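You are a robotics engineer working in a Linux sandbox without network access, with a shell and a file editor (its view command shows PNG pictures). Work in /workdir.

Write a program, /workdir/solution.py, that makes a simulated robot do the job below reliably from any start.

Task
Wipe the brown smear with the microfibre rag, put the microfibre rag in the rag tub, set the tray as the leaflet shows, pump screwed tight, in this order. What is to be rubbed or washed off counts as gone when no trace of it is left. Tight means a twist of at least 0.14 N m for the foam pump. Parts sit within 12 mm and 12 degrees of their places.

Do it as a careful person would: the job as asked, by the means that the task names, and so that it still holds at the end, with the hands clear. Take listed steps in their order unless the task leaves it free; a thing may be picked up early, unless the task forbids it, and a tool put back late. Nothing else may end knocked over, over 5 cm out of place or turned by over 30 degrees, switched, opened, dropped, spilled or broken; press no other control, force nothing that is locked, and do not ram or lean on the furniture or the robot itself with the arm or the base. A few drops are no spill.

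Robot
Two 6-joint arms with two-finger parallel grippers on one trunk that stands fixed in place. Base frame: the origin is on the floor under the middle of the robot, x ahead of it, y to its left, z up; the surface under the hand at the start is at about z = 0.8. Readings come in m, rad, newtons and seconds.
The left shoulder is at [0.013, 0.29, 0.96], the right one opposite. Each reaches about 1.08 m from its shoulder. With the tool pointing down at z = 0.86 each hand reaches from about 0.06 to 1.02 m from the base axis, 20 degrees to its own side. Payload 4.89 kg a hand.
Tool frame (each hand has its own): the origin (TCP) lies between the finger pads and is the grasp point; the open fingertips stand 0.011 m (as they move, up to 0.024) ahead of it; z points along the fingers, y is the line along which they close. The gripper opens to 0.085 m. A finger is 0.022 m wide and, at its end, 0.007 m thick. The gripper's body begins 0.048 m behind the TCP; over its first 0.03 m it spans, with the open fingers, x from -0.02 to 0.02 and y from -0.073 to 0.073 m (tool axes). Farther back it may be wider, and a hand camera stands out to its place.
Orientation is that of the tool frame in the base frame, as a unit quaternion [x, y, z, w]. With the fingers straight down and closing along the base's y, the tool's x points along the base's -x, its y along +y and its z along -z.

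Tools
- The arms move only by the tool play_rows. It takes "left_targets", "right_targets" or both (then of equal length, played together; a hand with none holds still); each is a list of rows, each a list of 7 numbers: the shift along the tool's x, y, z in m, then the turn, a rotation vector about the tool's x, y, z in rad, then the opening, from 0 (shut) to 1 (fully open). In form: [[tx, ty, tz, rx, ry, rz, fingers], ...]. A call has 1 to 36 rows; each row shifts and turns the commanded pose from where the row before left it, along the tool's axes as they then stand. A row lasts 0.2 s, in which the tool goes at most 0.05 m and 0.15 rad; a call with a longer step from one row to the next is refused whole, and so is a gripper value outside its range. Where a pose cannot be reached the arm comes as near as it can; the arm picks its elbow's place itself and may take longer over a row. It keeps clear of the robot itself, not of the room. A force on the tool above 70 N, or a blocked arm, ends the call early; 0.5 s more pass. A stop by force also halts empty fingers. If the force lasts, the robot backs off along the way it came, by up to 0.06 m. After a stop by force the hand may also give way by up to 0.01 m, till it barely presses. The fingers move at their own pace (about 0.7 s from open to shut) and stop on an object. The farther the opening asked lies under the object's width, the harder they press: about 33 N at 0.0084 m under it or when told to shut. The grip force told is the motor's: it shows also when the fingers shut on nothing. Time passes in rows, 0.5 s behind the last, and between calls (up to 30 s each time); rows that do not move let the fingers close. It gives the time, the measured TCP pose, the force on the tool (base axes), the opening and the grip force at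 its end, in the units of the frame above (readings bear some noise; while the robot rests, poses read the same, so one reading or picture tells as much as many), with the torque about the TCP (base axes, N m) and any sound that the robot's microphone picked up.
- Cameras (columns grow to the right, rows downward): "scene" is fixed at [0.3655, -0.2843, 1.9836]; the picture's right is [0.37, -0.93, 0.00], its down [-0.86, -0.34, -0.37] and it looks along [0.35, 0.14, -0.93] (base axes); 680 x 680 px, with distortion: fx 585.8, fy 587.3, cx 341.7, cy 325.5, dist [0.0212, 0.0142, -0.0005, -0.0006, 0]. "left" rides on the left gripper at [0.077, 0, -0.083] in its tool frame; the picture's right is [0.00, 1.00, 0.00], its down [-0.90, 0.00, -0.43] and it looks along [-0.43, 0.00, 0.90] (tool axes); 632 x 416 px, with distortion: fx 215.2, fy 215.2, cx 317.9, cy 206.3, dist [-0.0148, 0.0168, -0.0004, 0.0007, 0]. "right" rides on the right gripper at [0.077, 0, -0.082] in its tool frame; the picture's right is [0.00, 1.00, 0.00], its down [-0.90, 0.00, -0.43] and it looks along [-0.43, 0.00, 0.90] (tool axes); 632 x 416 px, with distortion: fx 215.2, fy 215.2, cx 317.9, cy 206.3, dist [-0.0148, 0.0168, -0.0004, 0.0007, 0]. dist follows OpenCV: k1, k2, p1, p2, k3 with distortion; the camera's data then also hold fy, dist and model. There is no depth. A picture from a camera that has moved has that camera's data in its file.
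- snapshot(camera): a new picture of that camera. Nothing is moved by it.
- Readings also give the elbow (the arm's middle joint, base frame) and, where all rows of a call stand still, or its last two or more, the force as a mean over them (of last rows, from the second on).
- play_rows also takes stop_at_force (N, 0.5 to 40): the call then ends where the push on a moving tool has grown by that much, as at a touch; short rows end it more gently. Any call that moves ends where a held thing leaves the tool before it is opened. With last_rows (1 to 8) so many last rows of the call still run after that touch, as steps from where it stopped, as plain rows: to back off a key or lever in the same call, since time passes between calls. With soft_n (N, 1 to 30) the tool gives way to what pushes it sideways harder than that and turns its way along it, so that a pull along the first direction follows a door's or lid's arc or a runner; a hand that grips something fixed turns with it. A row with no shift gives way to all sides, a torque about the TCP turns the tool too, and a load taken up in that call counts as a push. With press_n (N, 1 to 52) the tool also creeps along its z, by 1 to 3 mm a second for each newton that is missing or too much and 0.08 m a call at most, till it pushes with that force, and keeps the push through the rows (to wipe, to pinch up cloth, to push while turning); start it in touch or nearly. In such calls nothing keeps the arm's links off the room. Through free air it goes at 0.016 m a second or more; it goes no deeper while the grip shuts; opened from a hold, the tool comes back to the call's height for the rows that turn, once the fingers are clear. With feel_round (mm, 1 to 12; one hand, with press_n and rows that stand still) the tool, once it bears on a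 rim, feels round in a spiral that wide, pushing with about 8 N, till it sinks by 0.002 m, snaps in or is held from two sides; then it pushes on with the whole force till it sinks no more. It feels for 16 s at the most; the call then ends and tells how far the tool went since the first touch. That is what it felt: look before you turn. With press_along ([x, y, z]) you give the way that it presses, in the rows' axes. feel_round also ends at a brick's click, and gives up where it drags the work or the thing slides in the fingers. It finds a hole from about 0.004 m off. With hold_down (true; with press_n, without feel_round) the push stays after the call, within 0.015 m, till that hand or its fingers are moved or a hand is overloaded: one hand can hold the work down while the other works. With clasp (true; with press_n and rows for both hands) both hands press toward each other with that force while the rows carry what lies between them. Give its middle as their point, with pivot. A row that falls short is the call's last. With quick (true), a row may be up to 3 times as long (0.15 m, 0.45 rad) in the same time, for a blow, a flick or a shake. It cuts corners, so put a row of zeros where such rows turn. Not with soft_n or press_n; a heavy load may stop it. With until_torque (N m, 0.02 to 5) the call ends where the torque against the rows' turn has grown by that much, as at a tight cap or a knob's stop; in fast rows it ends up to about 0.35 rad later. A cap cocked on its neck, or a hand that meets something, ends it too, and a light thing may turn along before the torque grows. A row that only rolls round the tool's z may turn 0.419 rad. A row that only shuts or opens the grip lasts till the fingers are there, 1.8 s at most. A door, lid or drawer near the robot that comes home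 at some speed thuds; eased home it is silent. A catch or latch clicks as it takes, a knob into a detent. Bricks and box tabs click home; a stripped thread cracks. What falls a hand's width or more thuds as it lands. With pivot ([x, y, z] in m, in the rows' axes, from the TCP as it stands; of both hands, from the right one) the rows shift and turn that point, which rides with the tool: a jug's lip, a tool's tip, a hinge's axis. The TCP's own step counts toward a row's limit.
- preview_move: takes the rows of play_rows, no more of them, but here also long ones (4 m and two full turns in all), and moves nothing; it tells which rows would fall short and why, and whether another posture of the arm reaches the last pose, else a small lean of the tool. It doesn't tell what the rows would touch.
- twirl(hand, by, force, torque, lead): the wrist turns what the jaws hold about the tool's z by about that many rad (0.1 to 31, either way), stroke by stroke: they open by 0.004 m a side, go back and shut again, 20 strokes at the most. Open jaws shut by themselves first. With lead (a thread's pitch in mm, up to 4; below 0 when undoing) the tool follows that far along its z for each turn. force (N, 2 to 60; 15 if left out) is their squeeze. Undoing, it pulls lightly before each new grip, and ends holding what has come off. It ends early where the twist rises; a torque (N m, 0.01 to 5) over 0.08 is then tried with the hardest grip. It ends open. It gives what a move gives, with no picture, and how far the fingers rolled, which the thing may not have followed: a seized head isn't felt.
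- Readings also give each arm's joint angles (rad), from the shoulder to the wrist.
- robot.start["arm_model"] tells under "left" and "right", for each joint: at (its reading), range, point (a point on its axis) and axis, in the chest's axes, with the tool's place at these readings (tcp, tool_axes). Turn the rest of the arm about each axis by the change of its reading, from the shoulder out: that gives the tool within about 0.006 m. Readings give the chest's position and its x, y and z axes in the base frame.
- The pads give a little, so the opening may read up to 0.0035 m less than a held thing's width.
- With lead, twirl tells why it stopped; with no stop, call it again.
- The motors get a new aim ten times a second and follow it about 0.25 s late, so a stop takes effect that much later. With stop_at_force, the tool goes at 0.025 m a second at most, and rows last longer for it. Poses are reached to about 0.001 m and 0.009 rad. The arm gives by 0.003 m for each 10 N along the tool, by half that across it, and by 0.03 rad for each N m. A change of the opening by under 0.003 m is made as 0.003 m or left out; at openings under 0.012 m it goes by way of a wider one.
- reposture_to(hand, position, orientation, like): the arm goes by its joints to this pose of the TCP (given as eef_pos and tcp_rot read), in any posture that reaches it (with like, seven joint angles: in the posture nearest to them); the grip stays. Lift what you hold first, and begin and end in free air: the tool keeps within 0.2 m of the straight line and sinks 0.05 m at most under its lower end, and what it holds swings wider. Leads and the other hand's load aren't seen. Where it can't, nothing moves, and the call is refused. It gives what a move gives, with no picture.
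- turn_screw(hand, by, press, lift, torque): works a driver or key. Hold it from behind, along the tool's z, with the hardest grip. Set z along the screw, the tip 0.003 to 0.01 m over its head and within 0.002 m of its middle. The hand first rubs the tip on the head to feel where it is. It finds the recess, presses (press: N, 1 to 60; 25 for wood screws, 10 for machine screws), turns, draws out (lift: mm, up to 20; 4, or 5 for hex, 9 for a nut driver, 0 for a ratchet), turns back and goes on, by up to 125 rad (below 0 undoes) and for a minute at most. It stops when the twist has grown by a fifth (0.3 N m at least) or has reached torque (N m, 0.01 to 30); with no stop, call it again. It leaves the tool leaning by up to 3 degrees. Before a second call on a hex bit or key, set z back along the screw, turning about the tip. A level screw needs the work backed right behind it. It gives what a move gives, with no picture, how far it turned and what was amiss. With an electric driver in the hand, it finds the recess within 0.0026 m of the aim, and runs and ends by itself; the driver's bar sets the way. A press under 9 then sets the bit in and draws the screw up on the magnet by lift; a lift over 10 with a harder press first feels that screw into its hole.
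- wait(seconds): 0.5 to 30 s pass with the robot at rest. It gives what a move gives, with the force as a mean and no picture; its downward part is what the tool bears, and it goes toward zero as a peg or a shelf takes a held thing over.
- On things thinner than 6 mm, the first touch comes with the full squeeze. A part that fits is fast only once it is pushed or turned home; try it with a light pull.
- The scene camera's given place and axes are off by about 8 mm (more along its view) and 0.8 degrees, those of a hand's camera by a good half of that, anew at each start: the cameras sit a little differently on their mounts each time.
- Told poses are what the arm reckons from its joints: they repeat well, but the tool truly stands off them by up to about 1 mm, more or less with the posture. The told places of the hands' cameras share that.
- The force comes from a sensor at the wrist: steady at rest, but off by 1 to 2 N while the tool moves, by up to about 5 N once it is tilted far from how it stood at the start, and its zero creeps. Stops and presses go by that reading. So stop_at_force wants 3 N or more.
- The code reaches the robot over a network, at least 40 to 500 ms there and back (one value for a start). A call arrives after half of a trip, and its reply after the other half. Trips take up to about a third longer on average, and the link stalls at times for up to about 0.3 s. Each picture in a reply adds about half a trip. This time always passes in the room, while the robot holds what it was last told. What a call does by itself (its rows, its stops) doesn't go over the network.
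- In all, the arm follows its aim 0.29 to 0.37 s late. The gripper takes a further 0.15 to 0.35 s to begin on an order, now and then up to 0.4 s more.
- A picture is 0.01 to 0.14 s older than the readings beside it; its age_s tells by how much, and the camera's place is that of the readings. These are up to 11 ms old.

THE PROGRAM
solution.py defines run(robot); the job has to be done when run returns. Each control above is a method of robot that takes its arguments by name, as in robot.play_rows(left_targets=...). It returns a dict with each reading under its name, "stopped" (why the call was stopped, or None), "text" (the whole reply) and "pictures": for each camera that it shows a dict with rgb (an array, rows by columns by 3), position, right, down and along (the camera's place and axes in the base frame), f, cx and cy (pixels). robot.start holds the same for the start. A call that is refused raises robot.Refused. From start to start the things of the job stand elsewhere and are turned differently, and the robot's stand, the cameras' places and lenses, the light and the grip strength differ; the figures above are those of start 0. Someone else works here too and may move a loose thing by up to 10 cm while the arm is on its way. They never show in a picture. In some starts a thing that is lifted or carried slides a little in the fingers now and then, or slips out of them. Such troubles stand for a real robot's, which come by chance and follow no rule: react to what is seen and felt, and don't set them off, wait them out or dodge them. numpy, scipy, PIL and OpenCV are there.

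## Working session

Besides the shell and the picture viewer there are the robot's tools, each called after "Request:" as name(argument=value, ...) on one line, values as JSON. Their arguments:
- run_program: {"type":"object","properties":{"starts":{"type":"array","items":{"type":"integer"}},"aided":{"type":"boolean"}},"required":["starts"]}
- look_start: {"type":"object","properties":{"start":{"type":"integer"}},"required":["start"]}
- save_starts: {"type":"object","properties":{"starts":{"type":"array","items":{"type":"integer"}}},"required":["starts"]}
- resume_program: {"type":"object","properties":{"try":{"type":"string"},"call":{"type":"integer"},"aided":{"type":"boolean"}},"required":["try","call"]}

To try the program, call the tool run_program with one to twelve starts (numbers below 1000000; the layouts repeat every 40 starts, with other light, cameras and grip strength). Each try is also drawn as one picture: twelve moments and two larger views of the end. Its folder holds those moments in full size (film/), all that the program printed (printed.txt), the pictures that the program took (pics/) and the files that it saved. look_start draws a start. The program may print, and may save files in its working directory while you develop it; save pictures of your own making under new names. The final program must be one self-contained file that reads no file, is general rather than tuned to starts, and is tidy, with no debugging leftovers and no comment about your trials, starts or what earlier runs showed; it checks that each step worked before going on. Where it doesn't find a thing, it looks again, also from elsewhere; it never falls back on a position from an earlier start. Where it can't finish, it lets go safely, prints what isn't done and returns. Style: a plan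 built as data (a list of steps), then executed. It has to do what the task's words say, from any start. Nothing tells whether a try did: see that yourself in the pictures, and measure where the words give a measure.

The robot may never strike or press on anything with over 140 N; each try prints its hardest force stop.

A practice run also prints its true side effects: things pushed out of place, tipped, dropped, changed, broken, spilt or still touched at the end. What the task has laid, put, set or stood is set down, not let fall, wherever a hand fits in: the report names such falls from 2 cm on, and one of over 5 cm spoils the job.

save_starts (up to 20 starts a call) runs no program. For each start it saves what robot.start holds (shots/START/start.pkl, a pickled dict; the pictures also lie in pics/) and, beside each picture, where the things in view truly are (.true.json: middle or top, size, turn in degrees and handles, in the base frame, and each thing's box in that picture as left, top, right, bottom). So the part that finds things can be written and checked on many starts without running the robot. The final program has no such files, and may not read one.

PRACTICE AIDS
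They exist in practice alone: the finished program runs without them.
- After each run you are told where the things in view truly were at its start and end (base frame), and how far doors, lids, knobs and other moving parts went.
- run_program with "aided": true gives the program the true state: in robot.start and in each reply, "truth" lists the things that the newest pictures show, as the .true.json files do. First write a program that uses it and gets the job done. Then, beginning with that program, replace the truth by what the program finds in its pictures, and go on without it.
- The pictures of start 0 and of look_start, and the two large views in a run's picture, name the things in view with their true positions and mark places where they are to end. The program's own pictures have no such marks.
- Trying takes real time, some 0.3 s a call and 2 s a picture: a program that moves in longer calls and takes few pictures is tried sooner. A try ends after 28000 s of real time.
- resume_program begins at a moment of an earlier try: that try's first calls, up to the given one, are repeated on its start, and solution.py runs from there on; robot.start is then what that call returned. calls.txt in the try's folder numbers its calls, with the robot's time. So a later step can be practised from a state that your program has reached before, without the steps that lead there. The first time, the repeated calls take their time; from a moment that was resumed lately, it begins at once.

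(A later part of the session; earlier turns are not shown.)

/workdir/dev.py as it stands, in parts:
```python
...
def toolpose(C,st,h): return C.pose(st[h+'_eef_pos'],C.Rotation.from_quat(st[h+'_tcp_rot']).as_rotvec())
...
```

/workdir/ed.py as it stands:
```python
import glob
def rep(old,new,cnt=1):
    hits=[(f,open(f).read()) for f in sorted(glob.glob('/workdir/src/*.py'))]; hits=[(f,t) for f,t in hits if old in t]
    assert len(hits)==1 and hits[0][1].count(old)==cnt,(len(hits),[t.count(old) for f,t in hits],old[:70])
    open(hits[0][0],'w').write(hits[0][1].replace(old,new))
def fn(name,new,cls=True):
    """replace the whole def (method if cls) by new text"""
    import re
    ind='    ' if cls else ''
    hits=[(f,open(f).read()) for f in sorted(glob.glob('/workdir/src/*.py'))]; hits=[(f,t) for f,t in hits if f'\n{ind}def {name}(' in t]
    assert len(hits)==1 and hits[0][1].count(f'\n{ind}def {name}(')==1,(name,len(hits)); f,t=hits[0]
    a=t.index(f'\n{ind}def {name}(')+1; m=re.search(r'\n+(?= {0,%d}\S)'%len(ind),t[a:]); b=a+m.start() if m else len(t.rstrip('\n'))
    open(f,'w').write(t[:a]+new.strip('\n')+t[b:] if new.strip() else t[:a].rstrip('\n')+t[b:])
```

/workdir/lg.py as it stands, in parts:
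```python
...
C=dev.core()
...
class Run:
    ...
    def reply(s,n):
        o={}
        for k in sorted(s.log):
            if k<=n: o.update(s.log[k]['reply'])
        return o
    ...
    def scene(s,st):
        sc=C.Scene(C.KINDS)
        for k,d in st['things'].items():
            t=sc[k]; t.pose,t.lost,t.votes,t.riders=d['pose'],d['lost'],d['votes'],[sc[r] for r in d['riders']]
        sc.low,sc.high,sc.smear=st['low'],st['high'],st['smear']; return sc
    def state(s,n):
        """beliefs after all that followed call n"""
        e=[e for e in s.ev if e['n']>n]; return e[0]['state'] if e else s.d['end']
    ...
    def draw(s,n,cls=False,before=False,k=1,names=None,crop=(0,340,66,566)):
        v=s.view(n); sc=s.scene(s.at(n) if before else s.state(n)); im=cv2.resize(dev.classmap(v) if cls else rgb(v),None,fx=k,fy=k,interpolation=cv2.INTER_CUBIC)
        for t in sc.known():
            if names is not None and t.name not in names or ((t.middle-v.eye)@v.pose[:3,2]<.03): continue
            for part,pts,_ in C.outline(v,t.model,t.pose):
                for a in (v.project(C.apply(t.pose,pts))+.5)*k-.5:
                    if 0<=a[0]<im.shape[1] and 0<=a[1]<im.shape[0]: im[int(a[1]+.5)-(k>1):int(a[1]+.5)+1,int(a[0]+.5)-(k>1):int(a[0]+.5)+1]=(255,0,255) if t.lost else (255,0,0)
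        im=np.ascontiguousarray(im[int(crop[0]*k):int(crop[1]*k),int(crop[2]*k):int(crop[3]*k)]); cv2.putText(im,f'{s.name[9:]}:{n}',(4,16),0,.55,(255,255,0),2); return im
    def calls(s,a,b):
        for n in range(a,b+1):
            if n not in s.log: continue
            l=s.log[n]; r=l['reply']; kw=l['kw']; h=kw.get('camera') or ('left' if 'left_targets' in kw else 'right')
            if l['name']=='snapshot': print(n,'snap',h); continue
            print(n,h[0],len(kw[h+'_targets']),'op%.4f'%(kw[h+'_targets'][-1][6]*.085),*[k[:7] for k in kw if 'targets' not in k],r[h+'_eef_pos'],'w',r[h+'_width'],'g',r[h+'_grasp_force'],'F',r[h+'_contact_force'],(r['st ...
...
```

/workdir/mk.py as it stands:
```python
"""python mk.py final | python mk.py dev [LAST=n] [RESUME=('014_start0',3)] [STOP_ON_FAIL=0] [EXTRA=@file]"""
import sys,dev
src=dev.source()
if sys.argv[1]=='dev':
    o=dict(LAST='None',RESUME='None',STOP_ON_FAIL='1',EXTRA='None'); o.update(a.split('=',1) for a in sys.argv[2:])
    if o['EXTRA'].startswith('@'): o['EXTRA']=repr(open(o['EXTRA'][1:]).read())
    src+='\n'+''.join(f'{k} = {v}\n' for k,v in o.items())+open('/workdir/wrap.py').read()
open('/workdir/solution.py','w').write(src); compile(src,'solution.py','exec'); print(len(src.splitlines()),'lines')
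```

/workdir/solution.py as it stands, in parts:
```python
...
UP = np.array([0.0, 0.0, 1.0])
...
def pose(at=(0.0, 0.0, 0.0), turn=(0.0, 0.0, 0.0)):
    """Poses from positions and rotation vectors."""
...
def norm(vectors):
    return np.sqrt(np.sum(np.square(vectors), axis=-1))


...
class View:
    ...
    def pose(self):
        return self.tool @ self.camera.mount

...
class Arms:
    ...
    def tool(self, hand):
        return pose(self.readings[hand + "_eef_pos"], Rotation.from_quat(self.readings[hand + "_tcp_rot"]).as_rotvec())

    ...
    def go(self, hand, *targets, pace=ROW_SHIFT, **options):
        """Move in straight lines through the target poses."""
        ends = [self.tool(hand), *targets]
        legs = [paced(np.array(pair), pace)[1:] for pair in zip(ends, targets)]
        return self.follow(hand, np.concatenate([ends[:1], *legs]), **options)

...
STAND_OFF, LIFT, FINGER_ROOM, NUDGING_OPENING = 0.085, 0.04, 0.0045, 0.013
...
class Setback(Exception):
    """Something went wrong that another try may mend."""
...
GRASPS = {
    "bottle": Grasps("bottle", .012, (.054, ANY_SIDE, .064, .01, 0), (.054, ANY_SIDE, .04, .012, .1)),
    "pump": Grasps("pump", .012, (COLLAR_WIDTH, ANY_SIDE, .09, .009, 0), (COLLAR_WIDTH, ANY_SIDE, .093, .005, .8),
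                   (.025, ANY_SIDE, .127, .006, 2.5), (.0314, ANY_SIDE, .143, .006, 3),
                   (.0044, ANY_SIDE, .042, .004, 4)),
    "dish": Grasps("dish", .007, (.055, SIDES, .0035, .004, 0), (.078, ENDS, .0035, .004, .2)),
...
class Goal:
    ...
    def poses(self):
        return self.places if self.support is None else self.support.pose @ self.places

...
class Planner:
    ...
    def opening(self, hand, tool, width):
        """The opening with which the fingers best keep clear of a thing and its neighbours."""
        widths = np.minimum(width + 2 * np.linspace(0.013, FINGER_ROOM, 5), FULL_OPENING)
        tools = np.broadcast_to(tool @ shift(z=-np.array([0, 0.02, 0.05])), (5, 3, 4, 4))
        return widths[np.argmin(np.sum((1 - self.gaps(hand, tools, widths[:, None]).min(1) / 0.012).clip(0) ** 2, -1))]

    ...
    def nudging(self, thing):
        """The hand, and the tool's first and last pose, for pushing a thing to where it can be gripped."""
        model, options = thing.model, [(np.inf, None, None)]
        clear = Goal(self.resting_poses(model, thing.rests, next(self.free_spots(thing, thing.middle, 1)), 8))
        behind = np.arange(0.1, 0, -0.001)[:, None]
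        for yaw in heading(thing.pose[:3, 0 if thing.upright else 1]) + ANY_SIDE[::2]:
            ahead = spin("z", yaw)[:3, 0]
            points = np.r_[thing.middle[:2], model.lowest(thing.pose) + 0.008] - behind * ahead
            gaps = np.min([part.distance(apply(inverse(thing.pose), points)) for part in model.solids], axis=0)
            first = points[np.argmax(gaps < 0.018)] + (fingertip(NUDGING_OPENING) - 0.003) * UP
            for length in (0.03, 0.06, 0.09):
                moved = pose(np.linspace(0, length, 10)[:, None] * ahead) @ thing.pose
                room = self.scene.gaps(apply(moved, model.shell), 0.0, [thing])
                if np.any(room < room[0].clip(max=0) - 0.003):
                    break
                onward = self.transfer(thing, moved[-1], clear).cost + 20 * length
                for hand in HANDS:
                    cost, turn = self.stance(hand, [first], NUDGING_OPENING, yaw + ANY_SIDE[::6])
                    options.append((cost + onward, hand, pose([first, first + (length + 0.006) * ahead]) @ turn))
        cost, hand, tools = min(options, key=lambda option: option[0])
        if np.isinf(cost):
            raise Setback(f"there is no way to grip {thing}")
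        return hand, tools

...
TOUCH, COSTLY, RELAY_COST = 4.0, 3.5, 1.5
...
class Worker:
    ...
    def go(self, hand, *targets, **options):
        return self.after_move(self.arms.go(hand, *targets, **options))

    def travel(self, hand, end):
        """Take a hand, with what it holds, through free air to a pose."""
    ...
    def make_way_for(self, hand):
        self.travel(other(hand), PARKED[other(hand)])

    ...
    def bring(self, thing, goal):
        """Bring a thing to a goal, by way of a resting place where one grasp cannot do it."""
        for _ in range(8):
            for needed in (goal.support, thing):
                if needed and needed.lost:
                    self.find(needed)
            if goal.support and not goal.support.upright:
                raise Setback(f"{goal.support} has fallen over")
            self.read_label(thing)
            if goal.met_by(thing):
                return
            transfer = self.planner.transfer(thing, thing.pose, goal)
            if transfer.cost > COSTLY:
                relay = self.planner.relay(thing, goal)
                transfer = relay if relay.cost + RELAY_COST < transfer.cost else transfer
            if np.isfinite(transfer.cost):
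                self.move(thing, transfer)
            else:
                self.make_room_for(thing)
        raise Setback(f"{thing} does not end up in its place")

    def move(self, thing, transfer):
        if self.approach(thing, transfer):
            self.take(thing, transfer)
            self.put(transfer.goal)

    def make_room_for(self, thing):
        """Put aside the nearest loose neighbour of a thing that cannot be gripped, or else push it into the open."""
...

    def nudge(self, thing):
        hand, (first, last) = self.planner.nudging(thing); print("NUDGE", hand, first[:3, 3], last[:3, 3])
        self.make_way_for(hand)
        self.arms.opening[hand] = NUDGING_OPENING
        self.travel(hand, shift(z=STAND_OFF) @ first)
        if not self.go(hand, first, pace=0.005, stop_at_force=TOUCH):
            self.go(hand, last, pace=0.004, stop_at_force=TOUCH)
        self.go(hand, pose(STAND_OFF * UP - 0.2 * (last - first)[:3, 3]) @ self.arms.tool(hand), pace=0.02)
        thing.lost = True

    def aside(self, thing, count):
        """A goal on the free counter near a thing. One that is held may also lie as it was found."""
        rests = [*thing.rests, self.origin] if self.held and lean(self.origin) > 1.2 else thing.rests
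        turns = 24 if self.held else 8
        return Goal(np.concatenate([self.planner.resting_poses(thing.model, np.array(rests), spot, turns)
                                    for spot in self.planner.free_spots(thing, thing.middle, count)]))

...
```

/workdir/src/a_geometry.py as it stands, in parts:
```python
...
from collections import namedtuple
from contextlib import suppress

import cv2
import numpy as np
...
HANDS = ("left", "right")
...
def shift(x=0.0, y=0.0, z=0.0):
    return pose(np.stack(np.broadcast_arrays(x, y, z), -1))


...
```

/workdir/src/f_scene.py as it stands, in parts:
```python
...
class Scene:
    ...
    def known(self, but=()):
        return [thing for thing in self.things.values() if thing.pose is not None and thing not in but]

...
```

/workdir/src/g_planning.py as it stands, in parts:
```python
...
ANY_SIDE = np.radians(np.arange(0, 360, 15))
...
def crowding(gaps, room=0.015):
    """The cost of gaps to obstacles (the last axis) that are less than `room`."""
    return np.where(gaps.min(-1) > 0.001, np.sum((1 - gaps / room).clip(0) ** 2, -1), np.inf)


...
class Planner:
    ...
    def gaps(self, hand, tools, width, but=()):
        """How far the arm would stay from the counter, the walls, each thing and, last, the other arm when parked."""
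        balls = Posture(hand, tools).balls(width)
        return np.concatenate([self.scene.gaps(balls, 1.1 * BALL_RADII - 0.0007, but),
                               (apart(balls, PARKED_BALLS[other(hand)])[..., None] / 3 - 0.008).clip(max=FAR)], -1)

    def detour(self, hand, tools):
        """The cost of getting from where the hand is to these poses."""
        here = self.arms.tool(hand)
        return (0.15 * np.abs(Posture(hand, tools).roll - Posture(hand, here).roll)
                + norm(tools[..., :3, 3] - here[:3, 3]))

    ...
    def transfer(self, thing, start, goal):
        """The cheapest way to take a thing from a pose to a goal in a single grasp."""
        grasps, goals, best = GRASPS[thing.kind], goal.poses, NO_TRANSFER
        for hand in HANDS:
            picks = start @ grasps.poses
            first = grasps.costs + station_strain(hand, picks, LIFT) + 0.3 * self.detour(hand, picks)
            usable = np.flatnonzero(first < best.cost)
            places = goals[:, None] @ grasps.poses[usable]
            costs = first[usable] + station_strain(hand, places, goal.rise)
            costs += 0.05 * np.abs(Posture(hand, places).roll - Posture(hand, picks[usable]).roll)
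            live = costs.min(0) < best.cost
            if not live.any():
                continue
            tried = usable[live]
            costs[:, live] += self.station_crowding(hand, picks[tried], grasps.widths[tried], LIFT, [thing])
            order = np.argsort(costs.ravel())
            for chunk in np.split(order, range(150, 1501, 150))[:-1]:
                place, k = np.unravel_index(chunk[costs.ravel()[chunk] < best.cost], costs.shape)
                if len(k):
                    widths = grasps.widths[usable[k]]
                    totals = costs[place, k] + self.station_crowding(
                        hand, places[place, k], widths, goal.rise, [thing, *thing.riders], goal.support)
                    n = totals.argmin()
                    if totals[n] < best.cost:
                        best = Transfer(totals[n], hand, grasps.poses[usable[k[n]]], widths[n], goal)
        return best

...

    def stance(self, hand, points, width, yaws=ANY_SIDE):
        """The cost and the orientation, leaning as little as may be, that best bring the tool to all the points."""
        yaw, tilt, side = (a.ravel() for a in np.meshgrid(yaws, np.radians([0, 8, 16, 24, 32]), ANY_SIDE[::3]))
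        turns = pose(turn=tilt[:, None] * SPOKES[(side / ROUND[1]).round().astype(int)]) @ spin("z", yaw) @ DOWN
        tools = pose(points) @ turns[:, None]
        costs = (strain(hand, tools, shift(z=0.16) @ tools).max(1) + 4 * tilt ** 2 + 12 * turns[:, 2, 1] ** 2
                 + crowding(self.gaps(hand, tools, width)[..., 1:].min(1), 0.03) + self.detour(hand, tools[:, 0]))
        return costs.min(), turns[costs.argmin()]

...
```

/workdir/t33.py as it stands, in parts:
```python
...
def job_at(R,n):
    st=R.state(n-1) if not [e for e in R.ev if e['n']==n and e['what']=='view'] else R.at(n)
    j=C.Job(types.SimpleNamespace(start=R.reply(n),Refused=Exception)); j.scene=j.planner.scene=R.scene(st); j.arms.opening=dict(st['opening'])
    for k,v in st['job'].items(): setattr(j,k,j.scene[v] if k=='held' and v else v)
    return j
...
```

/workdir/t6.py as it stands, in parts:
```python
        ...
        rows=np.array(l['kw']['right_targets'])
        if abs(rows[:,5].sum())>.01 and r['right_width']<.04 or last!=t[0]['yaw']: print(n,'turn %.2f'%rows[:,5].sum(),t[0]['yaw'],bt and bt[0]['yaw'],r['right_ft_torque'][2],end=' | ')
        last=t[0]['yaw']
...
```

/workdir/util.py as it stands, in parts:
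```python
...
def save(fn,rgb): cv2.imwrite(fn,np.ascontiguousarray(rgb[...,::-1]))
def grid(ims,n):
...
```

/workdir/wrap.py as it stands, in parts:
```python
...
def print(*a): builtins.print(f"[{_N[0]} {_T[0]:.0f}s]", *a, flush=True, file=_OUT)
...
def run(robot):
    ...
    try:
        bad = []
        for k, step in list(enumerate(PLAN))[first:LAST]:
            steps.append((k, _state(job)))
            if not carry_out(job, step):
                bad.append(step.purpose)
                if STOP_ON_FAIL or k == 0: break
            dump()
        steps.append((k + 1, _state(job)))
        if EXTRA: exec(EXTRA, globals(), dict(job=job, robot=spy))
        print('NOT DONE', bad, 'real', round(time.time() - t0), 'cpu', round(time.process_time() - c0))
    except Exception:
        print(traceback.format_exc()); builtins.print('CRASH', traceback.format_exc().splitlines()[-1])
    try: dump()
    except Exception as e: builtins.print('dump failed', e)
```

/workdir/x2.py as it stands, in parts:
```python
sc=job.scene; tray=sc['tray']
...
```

```bash
cd /workdir && cat runs/043_start1402/out.txt | cut -c1-220
```

```text
[275 614s] take block right cost 0.16 w 0.042 tilt 0 roll 0.5 to None
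[287 632s] placed [([0.469, -0.282, 0.812], 135.0, 0)]
[293 653s] the block is 0.031 m from where it was
[297 661s] pushed [([0.491, -0.261, 0.812], 135.0, 0)] 0.17447903064457457
[297 661s] NUDGE right [ 0.43377066 -0.20410677  0.82949443] [ 0.50155868 -0.27208313  0.82949443]
[306 684s] NUDGE right [ 0.43418585 -0.20415527  0.82949443] [ 0.50183381 -0.272271    0.82949443]
[315 708s] NUDGE right [ 0.43406719 -0.20398216  0.82949443] [ 0.50173084 -0.27208232  0.82949443]
[324 730s] NUDGE right [ 0.4344062  -0.20404443  0.82949443] [ 0.50194257 -0.27227081  0.82949443]
[333 753s] NUDGE right [ 0.43443229 -0.20414379  0.82949443] [ 0.50192215 -0.27241617  0.82949443]
[342 776s] NUDGE right [ 0.43457211 -0.20370609  0.82949443] [ 0.50185085 -0.27218653  0.82949443]
[351 800s] NUDGE right [ 0.43467214 -0.20400508  0.82949443] [ 0.50196331 -0.27247331  0.82949443]
[360 824s] NUDGE right [ 0.43473644 -0.20407514  0.82949443] [ 0.50196665 -0.27260322  0.82949443]
[363 834s] setback (seat block): the block does not end up in its place
[369 847s] NUDGE right [ 0.43487518 -0.20373456  0.82949443] [ 0.50201349 -0.27235269  0.82949443]
[378 870s] NUDGE right [ 0.43486752 -0.20398024  0.82949443] [ 0.50202203 -0.27258251  0.82949443]
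[387 894s] NUDGE right [ 0.43491081 -0.20389825  0.82949443] [ 0.50205508 -0.27251056  0.82949443]
[396 917s] NUDGE right [ 0.43533536 -0.20362983  0.82949443] [ 0.50223233 -0.27248326  0.82949443]
[405 940s] NUDGE right [ 0.43539674 -0.20407009  0.82949443] [ 0.50233779 -0.27288068  0.82949443]
[414 962s] NUDGE right [ 0.43561911 -0.20373974  0.82949443] [ 0.50240172 -0.2727041   0.82949443]
[423 985s] NUDGE right [ 0.43583093 -0.20405301  0.82949443] [ 0.50259746 -0.27303294  0.82949443]
[432 1008s] NUDGE right [ 0.4358058  -0.2035487   0.82949443] [ 0.50242012 -0.27267563  0.82949443]
[435 1019s] setback (seat block): the block does not end up in its place
[441 1032s] NUDGE right [ 0.43601402 -0.20372339  0.82949443] [ 0.50259607 -0.27288141  0.82949443]
[450 1055s] NUDGE right [ 0.43598734 -0.20363116  0.82949443] [ 0.50250382 -0.27285224  0.82949443]
[459 1079s] NUDGE right [ 0.43616884 -0.20362965  0.82949443] [ 0.50260561 -0.27292724  0.82949443]
[468 1102s] NUDGE right [ 0.43628647 -0.20363135  0.82949443] [ 0.50262849 -0.27301964  0.82949443]
[477 1125s] NUDGE right [ 0.43628563 -0.20346502  0.82949443] [ 0.50255288 -0.27292473  0.82949443]
[486 1148s] NUDGE right [ 0.43648114 -0.2036881   0.82949443] [ 0.50273506 -0.27316052  0.82949443]
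[495 1171s] NUDGE right [ 0.43640109 -0.2034956   0.82949443] [ 0.50260904 -0.27301184  0.82949443]
[504 1194s] NUDGE right [ 0.43697715 -0.20364468  0.82949443] [ 0.50307991 -0.27326095  0.82949443]
[507 1204s] setback (seat block): the block does not end up in its place
[513 1217s] NUDGE right [ 0.43670615 -0.20377108  0.82949443] [ 0.50275652 -0.27343705  0.82949443]
[522 1239s] NUDGE right [ 0.43675239 -0.20367092  0.82949443] [ 0.50281347 -0.27332675  0.82949443]
[531 1262s] NUDGE right [ 0.43699218 -0.20332956  0.82949443] [ 0.5028657  -0.27316279  0.82949443]
[540 1284s] NUDGE right [ 0.4370639  -0.20341885  0.82949443] [ 0.5029256  -0.27326322  0.82949443]
[549 1306s] NUDGE right [ 0.43730592 -0.20363443  0.82949443] [ 0.50320026 -0.27344801  0.82949443]
[558 1329s] NUDGE right [ 0.43754919 -0.20363844  0.82949443] [ 0.50321638 -0.27366572  0.82949443]
[567 1352s] NUDGE right [ 0.43761942 -0.20355444  0.82949443] [ 0.50322683 -0.27363774  0.82949443]
[576 1376s] NUDGE right [ 0.43740432 -0.20340476  0.82949443] [ 0.50297433 -0.27352304  0.82949443]
[579 1385s] setback (seat block): the block does not end up in its place
[579 1385s] end [([0.492, -0.262, 0.812], 133.0, 0)] [([0.613, -0.137, 0.812], -93.0, 0)]
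[581 1390s] NUDGE right [ 0.6473211  -0.62439679  0.82949443] [ 0.6828366  -0.61851044  0.82949443]
[587 1418s] the orange miniature is 0.030 m from where it was
[593 1429s] NUDGE right [ 0.68233887 -0.63220672  0.82949443] [ 0.71212911 -0.6119943   0.82949443]
[599 1458s] the orange miniature is 0.030 m from where it was
[605 1468s] NUDGE right [ 0.70729224 -0.61408972  0.82949443] [ 0.73726593 -0.59415037  0.82949443]
[611 1498s] the orange miniature is 0.029 m from where it was
[617 1507s] NUDGE right [ 0.7319649  -0.59696106  0.82949443] [ 0.76198765 -0.57709565  0.82949443]
[621 1534s] Traceback (most recent call last):
  File "solution.py", line 2356, in run
    if EXTRA: exec(EXTRA, globals(), dict(job=job, robot=spy))
              ~~~~^^^^^^^^^^^^^^^^^^^^^^^^^^^^^^^^^^^^^^^^^^^^
  File "<string>", line 6, in <module>
  File "solution.py", line 1761, in bring
    self.find(needed)
    ~~~~~~~~~^^^^^^^^
  File "solution.py", line 1631, in find
    views = [self.inspect(thing.middle, side, 0.5, 0.22, [thing]) for side in np.radians([180, 300, 60])]
             ~~~~~~~~~~~~^^^^^^^^^^^^^^^^^^^^^^^^^^^^^^^^^^^^^^^^
  File "solution.py", line 1623, in inspect
    self.travel(hand, tool)
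    ~~~~~~~~~~~^^^^^^^^^^^^
  File "solution.py", line 1605, in travel
    stopped = self.after_move(self.arms.follow(hand, self.planner.route(hand, end, load, carried)))
                              ~~~~~~~~~~~~~~~~^^^^^^^^^^^^^^^^^^^^^^^^^^^^^^^^^^^^^^^^^^^^^^^^^^^^
  File "solution.py", line 864, in follow
    self.readings.update(self.robot.play_rows(**{hand + "_targets": rows[k:k + MOST_ROWS].tolist()}, **options))
                         ~~~~~~~~~~~~~~~~~~~~^^^^^^^^^^^^^^^^^^^^^^^^^^^^^^^^^^^^^^^^^^^^^^^^^^^^^^^^^^^^^^^^^^
  File "solution.py", line 2294, in g
    if _N[0] > 620: raise RuntimeError('too many calls')
                    ^^^^^^^^^^^^^^^^^^^^^^^^^^^^^^^^^^^^
RuntimeError: too many calls
```

```bash
cd /workdir && export OMP_NUM_THREADS=1; python - <<'E'
from lg import *
R=Run('043_start1402'); R.calls(298,301); R.calls(307,310); R.calls(582,586)
E
```

```text
298 r 4 op0.0130 [0.4345, -0.2039, 0.915] w 0.0131 g 0.0 F [-0.2, 0.4, 0.1] 
299 r 18 op0.0130 stop_at [0.4345, -0.204, 0.8421] w 0.0131 g 0.1 F [-0.1, 0.2, 1.0] stopped in row 17 (right hand): the force on the tool changed by as mu
300 r 5 op0.0130 [0.4208, -0.191, 0.9273] w 0.0131 g 0.1 F [-0.3, -0.8, -1.4] 
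301 r 19 op0.0130 [0.4811, -0.2612, 0.9463] w 0.0131 g 0.0 F [-0.8, 0.0, -1.3] 
307 r 4 op0.0130 [0.4336, -0.2046, 0.9145] w 0.0131 g 0.1 F [-0.1, -0.2, -0.5] 
308 r 18 op0.0130 stop_at [0.4341, -0.2044, 0.8423] w 0.0131 g 0.1 F [-0.3, 0.4, 1.2] stopped in row 18 (right hand): the force on the tool changed by as mu
309 r 5 op0.0130 [0.4204, -0.1909, 0.9267] w 0.0131 g 0.0 F [0.2, 0.2, -1.4] 
310 r 19 op0.0130 [0.4814, -0.2609, 0.947] w 0.0131 g 0.2 F [-0.4, -0.2, -2.0] 
582 r 11 op0.0130 [0.648, -0.6241, 0.9147] w 0.0131 g 0.2 F [-0.8, 0.0, -1.0] 
583 r 18 op0.0130 stop_at [0.6469, -0.6241, 0.8289] w 0.0131 g 0.1 F [0.2, 0.4, -0.7] 
584 r 10 op0.0130 stop_at [0.6827, -0.6181, 0.8301] w 0.0131 g 0.0 F [-0.9, -0.1, -0.7] 
585 r 5 op0.0130 [0.6755, -0.62, 0.9144] w 0.0131 g 0.0 F [-1.0, 0.2, -1.1] 
586 r 15 op0.0130 [0.5691, -0.6189, 0.9212] w 0.0131 g 0.0 F [-1.4, -1.0, -1.9] 
```

```bash
cd /workdir && export OMP_NUM_THREADS=1; python - <<'E'
from t33 import *
R=Run('043_start1402'); T=dev.toolpose(C,R.reply(299),'right'); print(T[:3,:3].round(2)); print(R.reply(299)['right_ft_torque'])
j=job_at(R,297); sc=j.scene=j.planner.scene=R.scene(R.state(297)); names=['counter','back','left']+[t.name for t in sc.known()]+['arm']
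for dz in (0.006,0,-.012):
    g=j.planner.gaps('right',C.shift(z=dz)@T,.013); print({names[i]:round(float(g[i])*1000,1) for i in np.argsort(g)[:4]})
print(R.reply(299)['text'][:300])
E
```

```text
[[ 0.71  0.71  0.  ]
 [ 0.71 -0.71 -0.01]
 [-0.    0.01 -1.  ]]
[-0.01, 0.0, 0.01]
{'block': 3.2, 'counter': 23.5, 'tray': 23.6, 'tub': 40.0}
{'block': 2.2, 'counter': 17.5, 'tray': 23.0, 'tub': 40.0}
{'block': 2.2, 'counter': 5.5, 'tray': 23.0, 'tub': 40.0}
time: 669.8
left_eef_pos: [0.3299, 0.2495, 1.1195]
left_tcp_rot: [-0.001, 1.0, -0.001, -0.002]
left_contact_force: [0.5, 0.5, -0.4]
left_ft_torque: [-0.04, 0.08, 0.01]
left_width: 0.0845
left_grasp_force: 0.0
left_joint angles: [0.129, -0.492, 0.0, 1.993, 1.497, 1.569, 0.131]
left_elbow: [-0.14, 0.4
```

```bash
cd /workdir && export OMP_NUM_THREADS=1 && python - <<'E'
from ed import *
rep('points[np.argmax(gaps < 0.018)]','points[np.argmax(gaps < 0.025)]')
rep('(length + 0.006) * ahead','(length + 0.013) * ahead')
rep('behind = np.arange(0.1, 0, -0.001)','behind = np.arange(0.12, 0, -0.001)')
rep('self.make_room_for(thing)','self.make_room_for(thing, goal)')
fn('make_room_for','''    def make_room_for(self, thing, goal):
        """Put aside a loose thing that keeps the fingers from a thing or its goal, or else push it into the open."""
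        hemmed_in = np.isinf(self.planner.transfer(thing, thing.pose, self.aside(thing, 1)).cost)
        spot = thing.middle if hemmed_in else goal.poses[0, :3, 3]
        seated = [rider for support in self.scene.known() for rider in support.riders]
        for neighbour in sorted(self.scene.known([thing, *seated]), key=lambda rival: norm(rival.middle - spot)):
            if neighbour.kind in GRASPS and norm(neighbour.middle - spot) < 0.12:
                transfer = self.planner.transfer(neighbour, neighbour.pose, self.aside(neighbour, 2))
                if np.isfinite(transfer.cost):
                    self.move(neighbour, transfer)
                    return
        if not hemmed_in:
            raise Setback(f"there is no way to bring {thing} to its place")
        self.nudge(thing)
''',cls=True)
fn('nudge','''    def nudge(self, thing):
        hand, (first, last) = self.planner.nudging(thing)
        self.make_way_for(hand)
        self.arms.opening[hand] = NUDGING_OPENING
        self.travel(hand, shift(z=STAND_OFF) @ first)
        thing.lost = True
        stopped = any(self.go(hand, tool, pace=0.005, stop_at_force=TOUCH) for tool in (first, last))
        self.go(hand, pose(STAND_OFF * UP - 0.1 * (last - first)[:3, 3]) @ self.arms.tool(hand), pace=0.02)
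        if stopped:
            raise Setback(f"{thing} could not be pushed all the way into the open")
''',cls=True)
E
python mk.py dev STOP_ON_FAIL=0 "RESUME=('038_start1402',16)" LAST=16 EXTRA=@x2.py; sed -i 's/steps.append((k + 1, _state(job)))/steps.append((99, _state(job)))/; s/^        hand, (first, last) = self.planner.nudging(thing)/        hand, (first, last) = self.planner.nudging(thing); print("NUDGE", hand, first[:3, 3].round(3), last[:3, 3].round(3))/' solution.py
```

```text
2366 lines
```

Request:
resume_program(try="038_start1402", call=272, aided=true)

```text
start 1402: the program ran to its end; ended at 874 s after 109 calls; force stops 0; side effects: none; picture: runs/044_start1402/film.png
truly, at the start (base frame, m): microfibre rag middle [0.609, -0.137, 0.807], its own corners [[0.506, -0.094, 0.805], [0.502, -0.106, 0.808], [0.7, -0.083, 0.807], [0.704, -0.082, 0.805]], 54% lying open; brown smear middle [0.628, 0.185, 0.8], turned -90.0 degrees; tub top [0.65, 0.436, 0.804], turned -58.0 degrees; guest tray middle [0.613, -0.137, 0.812], turned -93.0 degrees; foam wash bottle middle [0.828, -0.518, 0.862], turned -109.0 degrees; miniature block middle [0.529, -0.404, 0.812], turned 138.0 degrees; body lotion miniature middle [0.679, -0.619, 0.841], turned 40.0 degrees; mouth rinse miniature middle [0.897, -0.574, 0.841], turned -127.0 degrees; face gel miniature middle [0.446, -0.502, 0.841], turned -28.0 degrees; tooth glass middle [0.863, 0.17, 0.843], turned -21.0 degrees; glass cover middle [0.642, 0.154, 0.808], turned 104.0 degrees; tooth glass middle [0.847, 0.282, 0.843], turned -173.0 degrees; glass cover middle [0.7, 0.243, 0.808], turned -5.0 degrees; china dish middle [0.74, -0.493, 0.808], turned 93.0 degrees; guest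 soap middle [0.888, -0.422, 0.811], turned -54.0 degrees; foam pump middle [0.758, -0.493, 0.819], turned -25.0 degrees
truly, at the end (base frame, m): microfibre rag middle [0.646, 0.446, 0.815], its own corners [[0.621, 0.458, 0.805], [0.599, 0.445, 0.807], [0.632, 0.503, 0.807], [0.638, 0.507, 0.806]], 35% lying open; tub top [0.65, 0.436, 0.804], turned -58.0 degrees; guest tray middle [0.617, -0.138, 0.812], turned -92.0 degrees; foam wash bottle middle [0.701, -0.14, 0.866], turned -90.0 degrees; miniature block middle [0.539, -0.137, 0.816], turned 89.0 degrees; body lotion miniature middle [0.499, -0.272, 0.813], turned -145.0 degrees; mouth rinse miniature middle [0.897, -0.574, 0.841], turned -127.0 degrees; tooth glass middle [0.637, -0.051, 0.847], turned -36.0 degrees; glass cover middle [0.633, -0.228, 0.884], turned 75.0 degrees; tooth glass middle [0.633, -0.228, 0.847], turned 145.0 degrees; glass cover middle [0.637, -0.05, 0.884], turned -29.0 degrees; china dish middle [0.614, -0.138, 0.812], turned 89.0 degrees; guest soap middle [0.615, -0.139, 0.819], turned -93.0 degrees; foam pump middle [0.693, -0.14, 0.904], turned -89.0 degrees; pump stand middle [0.776, -0.361, 0.851], turned -106.0 degrees
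```

```bash
cd /workdir && cat runs/044_start1402/out.txt | cut -c1-180 | head -40
```

```text
[275 614s] take block right cost 0.16 w 0.042 tilt 0 roll 0.5 to None
[287 631s] placed [([0.469, -0.282, 0.812], 135.0, 0)]
[293 652s] the block is 0.030 m from where it was
[297 660s] pushed [([0.491, -0.261, 0.812], 135.0, 0)] 0.17447545184222188
[297 660s] NUDGE right [ 0.429 -0.199  0.829] [ 0.502 -0.272  0.829]
[303 680s] the block is 0.090 m from where it was
[309 692s] take block right cost 0.16 w 0.042 tilt 0 roll 0.7 to the tray
[321 711s] done: seat block
[321 711s] end [([0.535, -0.134, 0.816], 87.0, 0)] [([0.613, -0.137, 0.812], -93.0, 0), ([0.975, -0.13, 0.933], -99.0, 0)]
[325 723s] take orange miniature right cost 3.46 w 0.027 tilt 30 roll -2.9 to None
[337 745s] placed [([0.45, -0.253, 0.814], -145.0, 90)]
[343 764s] the orange miniature is 0.031 m from where it was
[347 771s] pushed [([0.476, -0.235, 0.813], -145.0, 90)] 0.16847456946122796
[347 771s] NUDGE right [ 0.439 -0.182  0.829] [ 0.48  -0.242  0.829]
[351 789s] setback (seat orange miniature): the orange miniature could not be pushed all the way into the open
[353 792s] the orange miniature is 0.018 m from where it was
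[357 799s] NUDGE right [ 0.448 -0.194  0.829] [ 0.489 -0.255  0.829]
[361 817s] setback (seat orange miniature): the orange miniature could not be pushed all the way into the open
[367 827s] NUDGE right [ 0.451 -0.2    0.829] [ 0.492 -0.261  0.829]
[371 846s] setback (seat orange miniature): the orange miniature could not be pushed all the way into the open
[377 856s] NUDGE right [ 0.455 -0.208  0.829] [ 0.48  -0.243  0.829]
[381 874s] setback (seat orange miniature): the orange miniature could not be pushed all the way into the open
[381 874s] end [([0.499, -0.272, 0.813], -145.0, 90)] [([0.617, -0.138, 0.812], -92.0, 0)]
[381 874s] NOT DONE [] real 241 cpu 46
```

```bash
cd /workdir && export OMP_NUM_THREADS=1 && python - <<'E'
from ed import *
rep('def stance(self, hand, points, width, yaws=ANY_SIDE):','def stance(self, hand, points, width, yaws=ANY_SIDE, but=()):')
rep('''                 + crowding(self.gaps(hand, tools, width)[..., 1:].min(1), 0.03) + self.detour(hand, tools[:, 0]))''',
'''                 + crowding(self.gaps(hand, tools, width, but)[..., 1:].min(1), 0.03) + self.detour(hand, tools[:, 0]))''')
rep('''                for hand in HANDS:
                    cost, turn = self.stance(hand, [first], NUDGING_OPENING, yaw + ANY_SIDE[::6])
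                    options.append((cost + onward, hand, pose([first, first + (length + 0.013) * ahead]) @ turn))
''','''                way = first + np.linspace(0, length + 0.013, 6)[:, None] * ahead
                for hand in HANDS:
                    cost, turn = self.stance(hand, way, NUDGING_OPENING, yaw + ANY_SIDE[::6], [thing])
                    cost += crowding(self.gaps(hand, pose(first) @ turn, NUDGING_OPENING)[1:])
                    options.append((cost + onward, hand, pose(way[[0, -1]]) @ turn))
''')
fn('nudge','''    def nudge(self, thing):
        hand, (first, last) = self.planner.nudging(thing)
        self.make_way_for(hand)
        self.arms.opening[hand] = NUDGING_OPENING
        self.travel(hand, shift(z=STAND_OFF) @ first)
        thing.lost, blocked = True, self.go(hand, first, pace=0.005, stop_at_force=TOUCH)
        if not blocked:
            self.go(hand, last, pace=0.005, stop_at_force=TOUCH)
        self.go(hand, pose(STAND_OFF * UP - 0.1 * (last - first)[:3, 3]) @ self.arms.tool(hand), pace=0.02)
        if blocked:
            raise Setback(f"the fingers do not get behind {thing}")
''',cls=True)
E
cat > t53.py <<'E'
from t33 import *
for name,n,th in (('044_start1402',297,'block'),('044_start1402',347,'orange miniature'),('044_start1402',381,'orange miniature')):
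    R=Run(name); j=job_at(R,n); sc=j.scene=j.planner.scene=R.scene(R.state(n)); thing=sc[th]
    try: h,T=j.planner.nudging(thing); print(h,T[:,:3,3].round(3),T[0,:3,1].round(2),T[0,:3,2].round(2))
    except C.Setback as e: print(e)
E
python t53.py
```

```text
right [[ 0.429 -0.199  0.829]
 [ 0.502 -0.272  0.829]] [ 0.71 -0.71  0.  ] [-0. -0. -1.]
right [[ 0.439 -0.182  0.829]
 [ 0.48  -0.242  0.829]] [ 0.57 -0.82  0.  ] [-0. -0. -1.]
right [[ 0.455 -0.208  0.829]
 [ 0.48  -0.243  0.829]] [-0.57  0.82  0.  ] [ 0.  0. -1.]
```

```bash
cd /workdir && export OMP_NUM_THREADS=1; python - <<'E'
from lg import *
R=Run('044_start1402'); R.calls(349,350); R.calls(359,360); R.calls(369,370); R.calls(379,380)
for n in (347,350,360,370,380): print(n,[(t['centre'],t['yaw'],t['tilt']) for t in R.reply(n)['truth'] if 'lotion' in t['name'] or t['name']=='guest tray' and t['centre'][2]<.85])
save('v/a.png',grid([R.draw(n,names=['orange miniature','tray'],crop=(60,330,170,470),k=1.4) for n in (345,347,357)],3))
E
```

```text
349 r 18 op0.0130 stop_at [0.4397, -0.1819, 0.8288] w 0.0128 g 0.0 F [-0.5, 0.4, -0.7] 
350 r 15 op0.0130 stop_at [0.4529, -0.2017, 0.8289] w 0.0128 g 0.0 F [0.0, 0.4, -0.7] stopped in row 7 (right hand): the force on the tool changed by as muc
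359 r 17 op0.0130 stop_at [0.4483, -0.1941, 0.8294] w 0.0128 g 0.1 F [-0.2, 0.0, 0.0] 
360 r 15 op0.0130 stop_at [0.4563, -0.2067, 0.8294] w 0.0125 g 0.0 F [-1.2, 0.2, 0.4] stopped in row 5 (right hand): the force on the tool changed by as muc
369 r 17 op0.0130 stop_at [0.4509, -0.2005, 0.8297] w 0.0128 g 0.0 F [-0.3, 1.1, -0.7] 
370 r 15 op0.0130 stop_at [0.4611, -0.2164, 0.83] w 0.0128 g 0.2 F [-0.1, 0.2, -0.7] stopped in row 6 (right hand): the force on the tool changed by as muc
379 r 17 op0.0130 stop_at [0.4557, -0.2077, 0.829] w 0.0128 g 0.1 F [0.0, 0.5, -1.6] 
380 r 9 op0.0130 stop_at [0.4668, -0.2249, 0.8299] w 0.0128 g 0.0 F [-0.2, 0.1, -1.3] stopped in row 6 (right hand): the force on the tool changed by as muc
347 [([0.613, -0.137, 0.812], -93.0, 0), ([0.476, -0.235, 0.813], -145.0, 90)]
350 [([0.614, -0.137, 0.812], -93.0, 0), ([0.485, -0.249, 0.813], -145.0, 90)]
360 [([0.615, -0.137, 0.812], -92.0, 0), ([0.489, -0.255, 0.813], -145.0, 90)]
370 [([0.615, -0.138, 0.812], -92.0, 0), ([0.493, -0.262, 0.813], -145.0, 90)]
380 [([0.617, -0.138, 0.812], -92.0, 0), ([0.499, -0.272, 0.813], -145.0, 90)]
```

View /workdir/v/a.png

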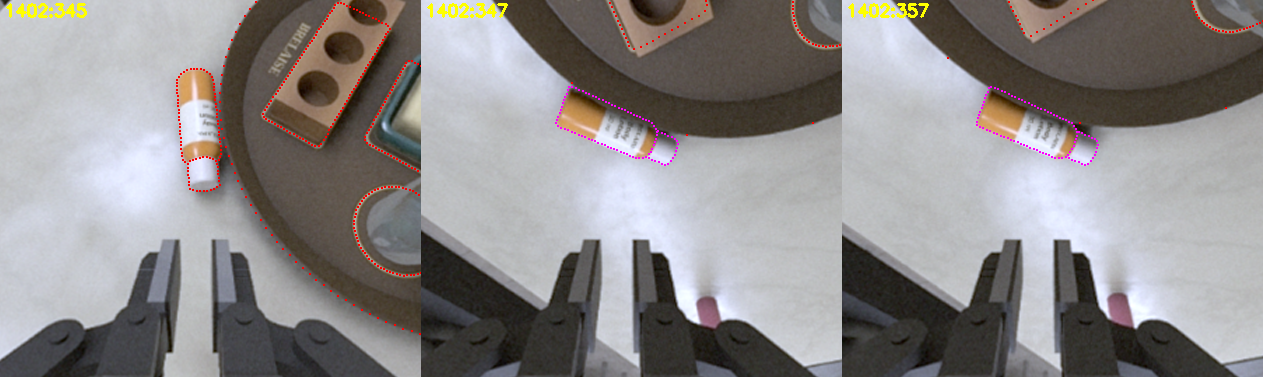

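```bash
cd /workdir && export OMP_NUM_THREADS=1 && python - <<'E'
from ed import *
rep('''                way = first + np.linspace(0, length + 0.013, 6)[:, None] * ahead
                for hand in HANDS:
                    cost, turn = self.stance(hand, way, NUDGING_OPENING, yaw + ANY_SIDE[::6], [thing])
                    cost += crowding(self.gaps(hand, pose(first) @ turn, NUDGING_OPENING)[1:])
''','''                for hand, aside in product(HANDS, (-0.009, 0, 0.009)) if np.isfinite(onward) else ():
                    way = first + aside * np.cross(UP, ahead) + np.linspace(0, length + 0.013, 6)[:, None] * ahead
                    cost, turn = self.stance(hand, way, NUDGING_OPENING, yaw + ANY_SIDE[::6], [thing])
                    cost += crowding(self.gaps(hand, pose(way[0]) @ turn, NUDGING_OPENING)[1:]) + 10 * abs(aside)
''')
rep('from contextlib import suppress\n','from contextlib import suppress\nfrom itertools import product\n')
E
time python t53.py; sed -n 1,25p src/a_geometry.py
python mk.py dev STOP_ON_FAIL=0 "RESUME=('038_start1402',16)" LAST=16 EXTRA=@x2.py; sed -i 's/steps.append((k + 1, _state(job)))/steps.append((99, _state(job)))/; s/^        hand, (first, last) = self.planner.nudging(thing)/        hand, (first, last) = self.planner.nudging(thing); print("NUDGE", hand, first[:3, 3].round(3), last[:3, 3].round(3))/' solution.py
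```

```text
right [[ 0.423 -0.206  0.829]
 [ 0.495 -0.279  0.829]] [ 0.71 -0.71  0.  ] [-0. -0. -1.]
right [[ 0.431 -0.187  0.829]
 [ 0.473 -0.247  0.829]] [ 0.57 -0.82  0.  ] [-0. -0. -1.]
right [[ 0.448 -0.213  0.829]
 [ 0.472 -0.248  0.829]] [0.82 0.57 0.  ] [ 0. -0. -1.]
"""Wipe the smear, put the rag in its tub and set the guest tray as the leaflet shows.

Every thing is known by a model made of convex parts. The hand cameras find the models by
colour and fix them by their outlines; grasps and paths are sampled and checked against the
same models. Poses are 4x4 matrices in the base frame, often in batches.
"""
from collections import namedtuple
from contextlib import suppress
from itertools import product

import cv2
import numpy as np
from scipy.spatial import ConvexHull
from scipy.spatial.distance import cdist
from scipy.spatial.transform import Rotation

HANDS = ("left", "right")
COUNTER = 0.8
UP = np.array([0.0, 0.0, 1.0])
RANDOM = np.random.default_rng(1)


# ------------------------------------------------------------------ geometry

def pose(at=(0.0, 0.0, 0.0), turn=(0.0, 0.0, 0.0)):
2370 lines
real	0m20.531s
user	0m20.342s
sys	0m0.165s
```

Request:
resume_program(try="038_start1402", call=272, aided=true)

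```text
start 1402: the program ran to its end; ended at 847 s after 99 calls; force stops 0; side effects: none; picture: runs/045_start1402/film.png
truly, at the start (base frame, m): microfibre rag middle [0.609, -0.137, 0.807], its own corners [[0.506, -0.094, 0.805], [0.502, -0.106, 0.808], [0.7, -0.083, 0.807], [0.704, -0.082, 0.805]], 54% lying open; brown smear middle [0.628, 0.185, 0.8], turned -90.0 degrees; tub top [0.65, 0.436, 0.804], turned -58.0 degrees; guest tray middle [0.613, -0.137, 0.812], turned -93.0 degrees; foam wash bottle middle [0.828, -0.518, 0.862], turned -109.0 degrees; miniature block middle [0.529, -0.404, 0.812], turned 138.0 degrees; body lotion miniature middle [0.679, -0.619, 0.841], turned 40.0 degrees; mouth rinse miniature middle [0.897, -0.574, 0.841], turned -127.0 degrees; face gel miniature middle [0.446, -0.502, 0.841], turned -28.0 degrees; tooth glass middle [0.863, 0.17, 0.843], turned -21.0 degrees; glass cover middle [0.642, 0.154, 0.808], turned 104.0 degrees; tooth glass middle [0.847, 0.282, 0.843], turned -173.0 degrees; glass cover middle [0.7, 0.243, 0.808], turned -5.0 degrees; china dish middle [0.74, -0.493, 0.808], turned 93.0 degrees; guest soap middle [0.888, -0.422, 0.811], turned -54.0 degrees; foam pump middle [0.758, -0.493, 0.819], turned -25.0 degrees
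truly, at the end (base frame, m): microfibre rag middle [0.646, 0.446, 0.815], its own corners [[0.621, 0.458, 0.805], [0.599, 0.445, 0.807], [0.632, 0.503, 0.807], [0.638, 0.507, 0.806]], 35% lying open; tub top [0.65, 0.436, 0.804], turned -58.0 degrees; guest tray middle [0.613, -0.137, 0.812], turned -93.0 degrees; foam wash bottle middle [0.697, -0.141, 0.866], turned -91.0 degrees; miniature block middle [0.534, -0.133, 0.816], turned 87.0 degrees; body lotion miniature middle [0.535, -0.093, 0.85], turned -93.0 degrees; mouth rinse miniature middle [0.897, -0.574, 0.841], turned -127.0 degrees; tooth glass middle [0.635, -0.05, 0.847], turned -37.0 degrees; glass cover middle [0.627, -0.228, 0.884], turned 73.0 degrees; tooth glass middle [0.627, -0.227, 0.847], turned 144.0 degrees; glass cover middle [0.635, -0.05, 0.884], turned -30.0 degrees; china dish middle [0.611, -0.137, 0.812], turned 87.0 degrees; guest soap middle [0.611, -0.138, 0.819], turned -94.0 degrees; foam pump middle [0.69, -0.141, 0.904], turned -90.0 degrees; pump stand middle [0.776, -0.361, 0.851], turned -106.0 degrees; tray leaflet middle [0.975, -0.13, 0.933], turned -99.0 degrees
```

```bash
cd /workdir && cat runs/045_start1402/out.txt | cut -c1-180 | head -40
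```

```text
[275 614s] take block right cost 0.16 w 0.042 tilt 0 roll 0.5 to None
[287 632s] placed [([0.469, -0.283, 0.812], 135.0, 0)]
[293 653s] the block is 0.031 m from where it was
[297 661s] pushed [([0.491, -0.261, 0.812], 135.0, 0)] 0.17440818774510952
[297 661s] NUDGE right [ 0.423 -0.206  0.829] [ 0.496 -0.279  0.829]
[303 688s] the block is 0.099 m from where it was
[309 700s] take block right cost 0.17 w 0.042 tilt 0 roll 0.7 to the tray
[321 719s] done: seat block
[321 719s] end [([0.534, -0.133, 0.816], 87.0, 0)] [([0.613, -0.137, 0.812], -93.0, 0), ([0.975, -0.13, 0.933], -99.0, 0)]
[325 731s] take orange miniature right cost 3.46 w 0.027 tilt 30 roll -2.9 to None
[337 752s] placed [([0.449, -0.252, 0.814], -145.0, 90)]
[343 771s] the orange miniature is 0.033 m from where it was
[347 779s] pushed [([0.476, -0.233, 0.814], 35.0, 90)] 0.16708842474406174
[347 779s] NUDGE right [ 0.431 -0.184  0.829] [ 0.49  -0.269  0.829]
[359 823s] take orange miniature right cost 3.80 w 0.027 tilt 60 roll 0.1 to the block
[371 847s] done: seat orange miniature
[371 847s] end [([0.535, -0.093, 0.85], -93.0, 0)] [([0.613, -0.137, 0.812], -93.0, 0), ([0.975, -0.13, 0.933], -99.0, 0)]
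[371 847s] NOT DONE [] real 249 cpu 35
```

```bash
cd /workdir && python mk.py dev STOP_ON_FAIL=0
```

```text
2370 lines
```

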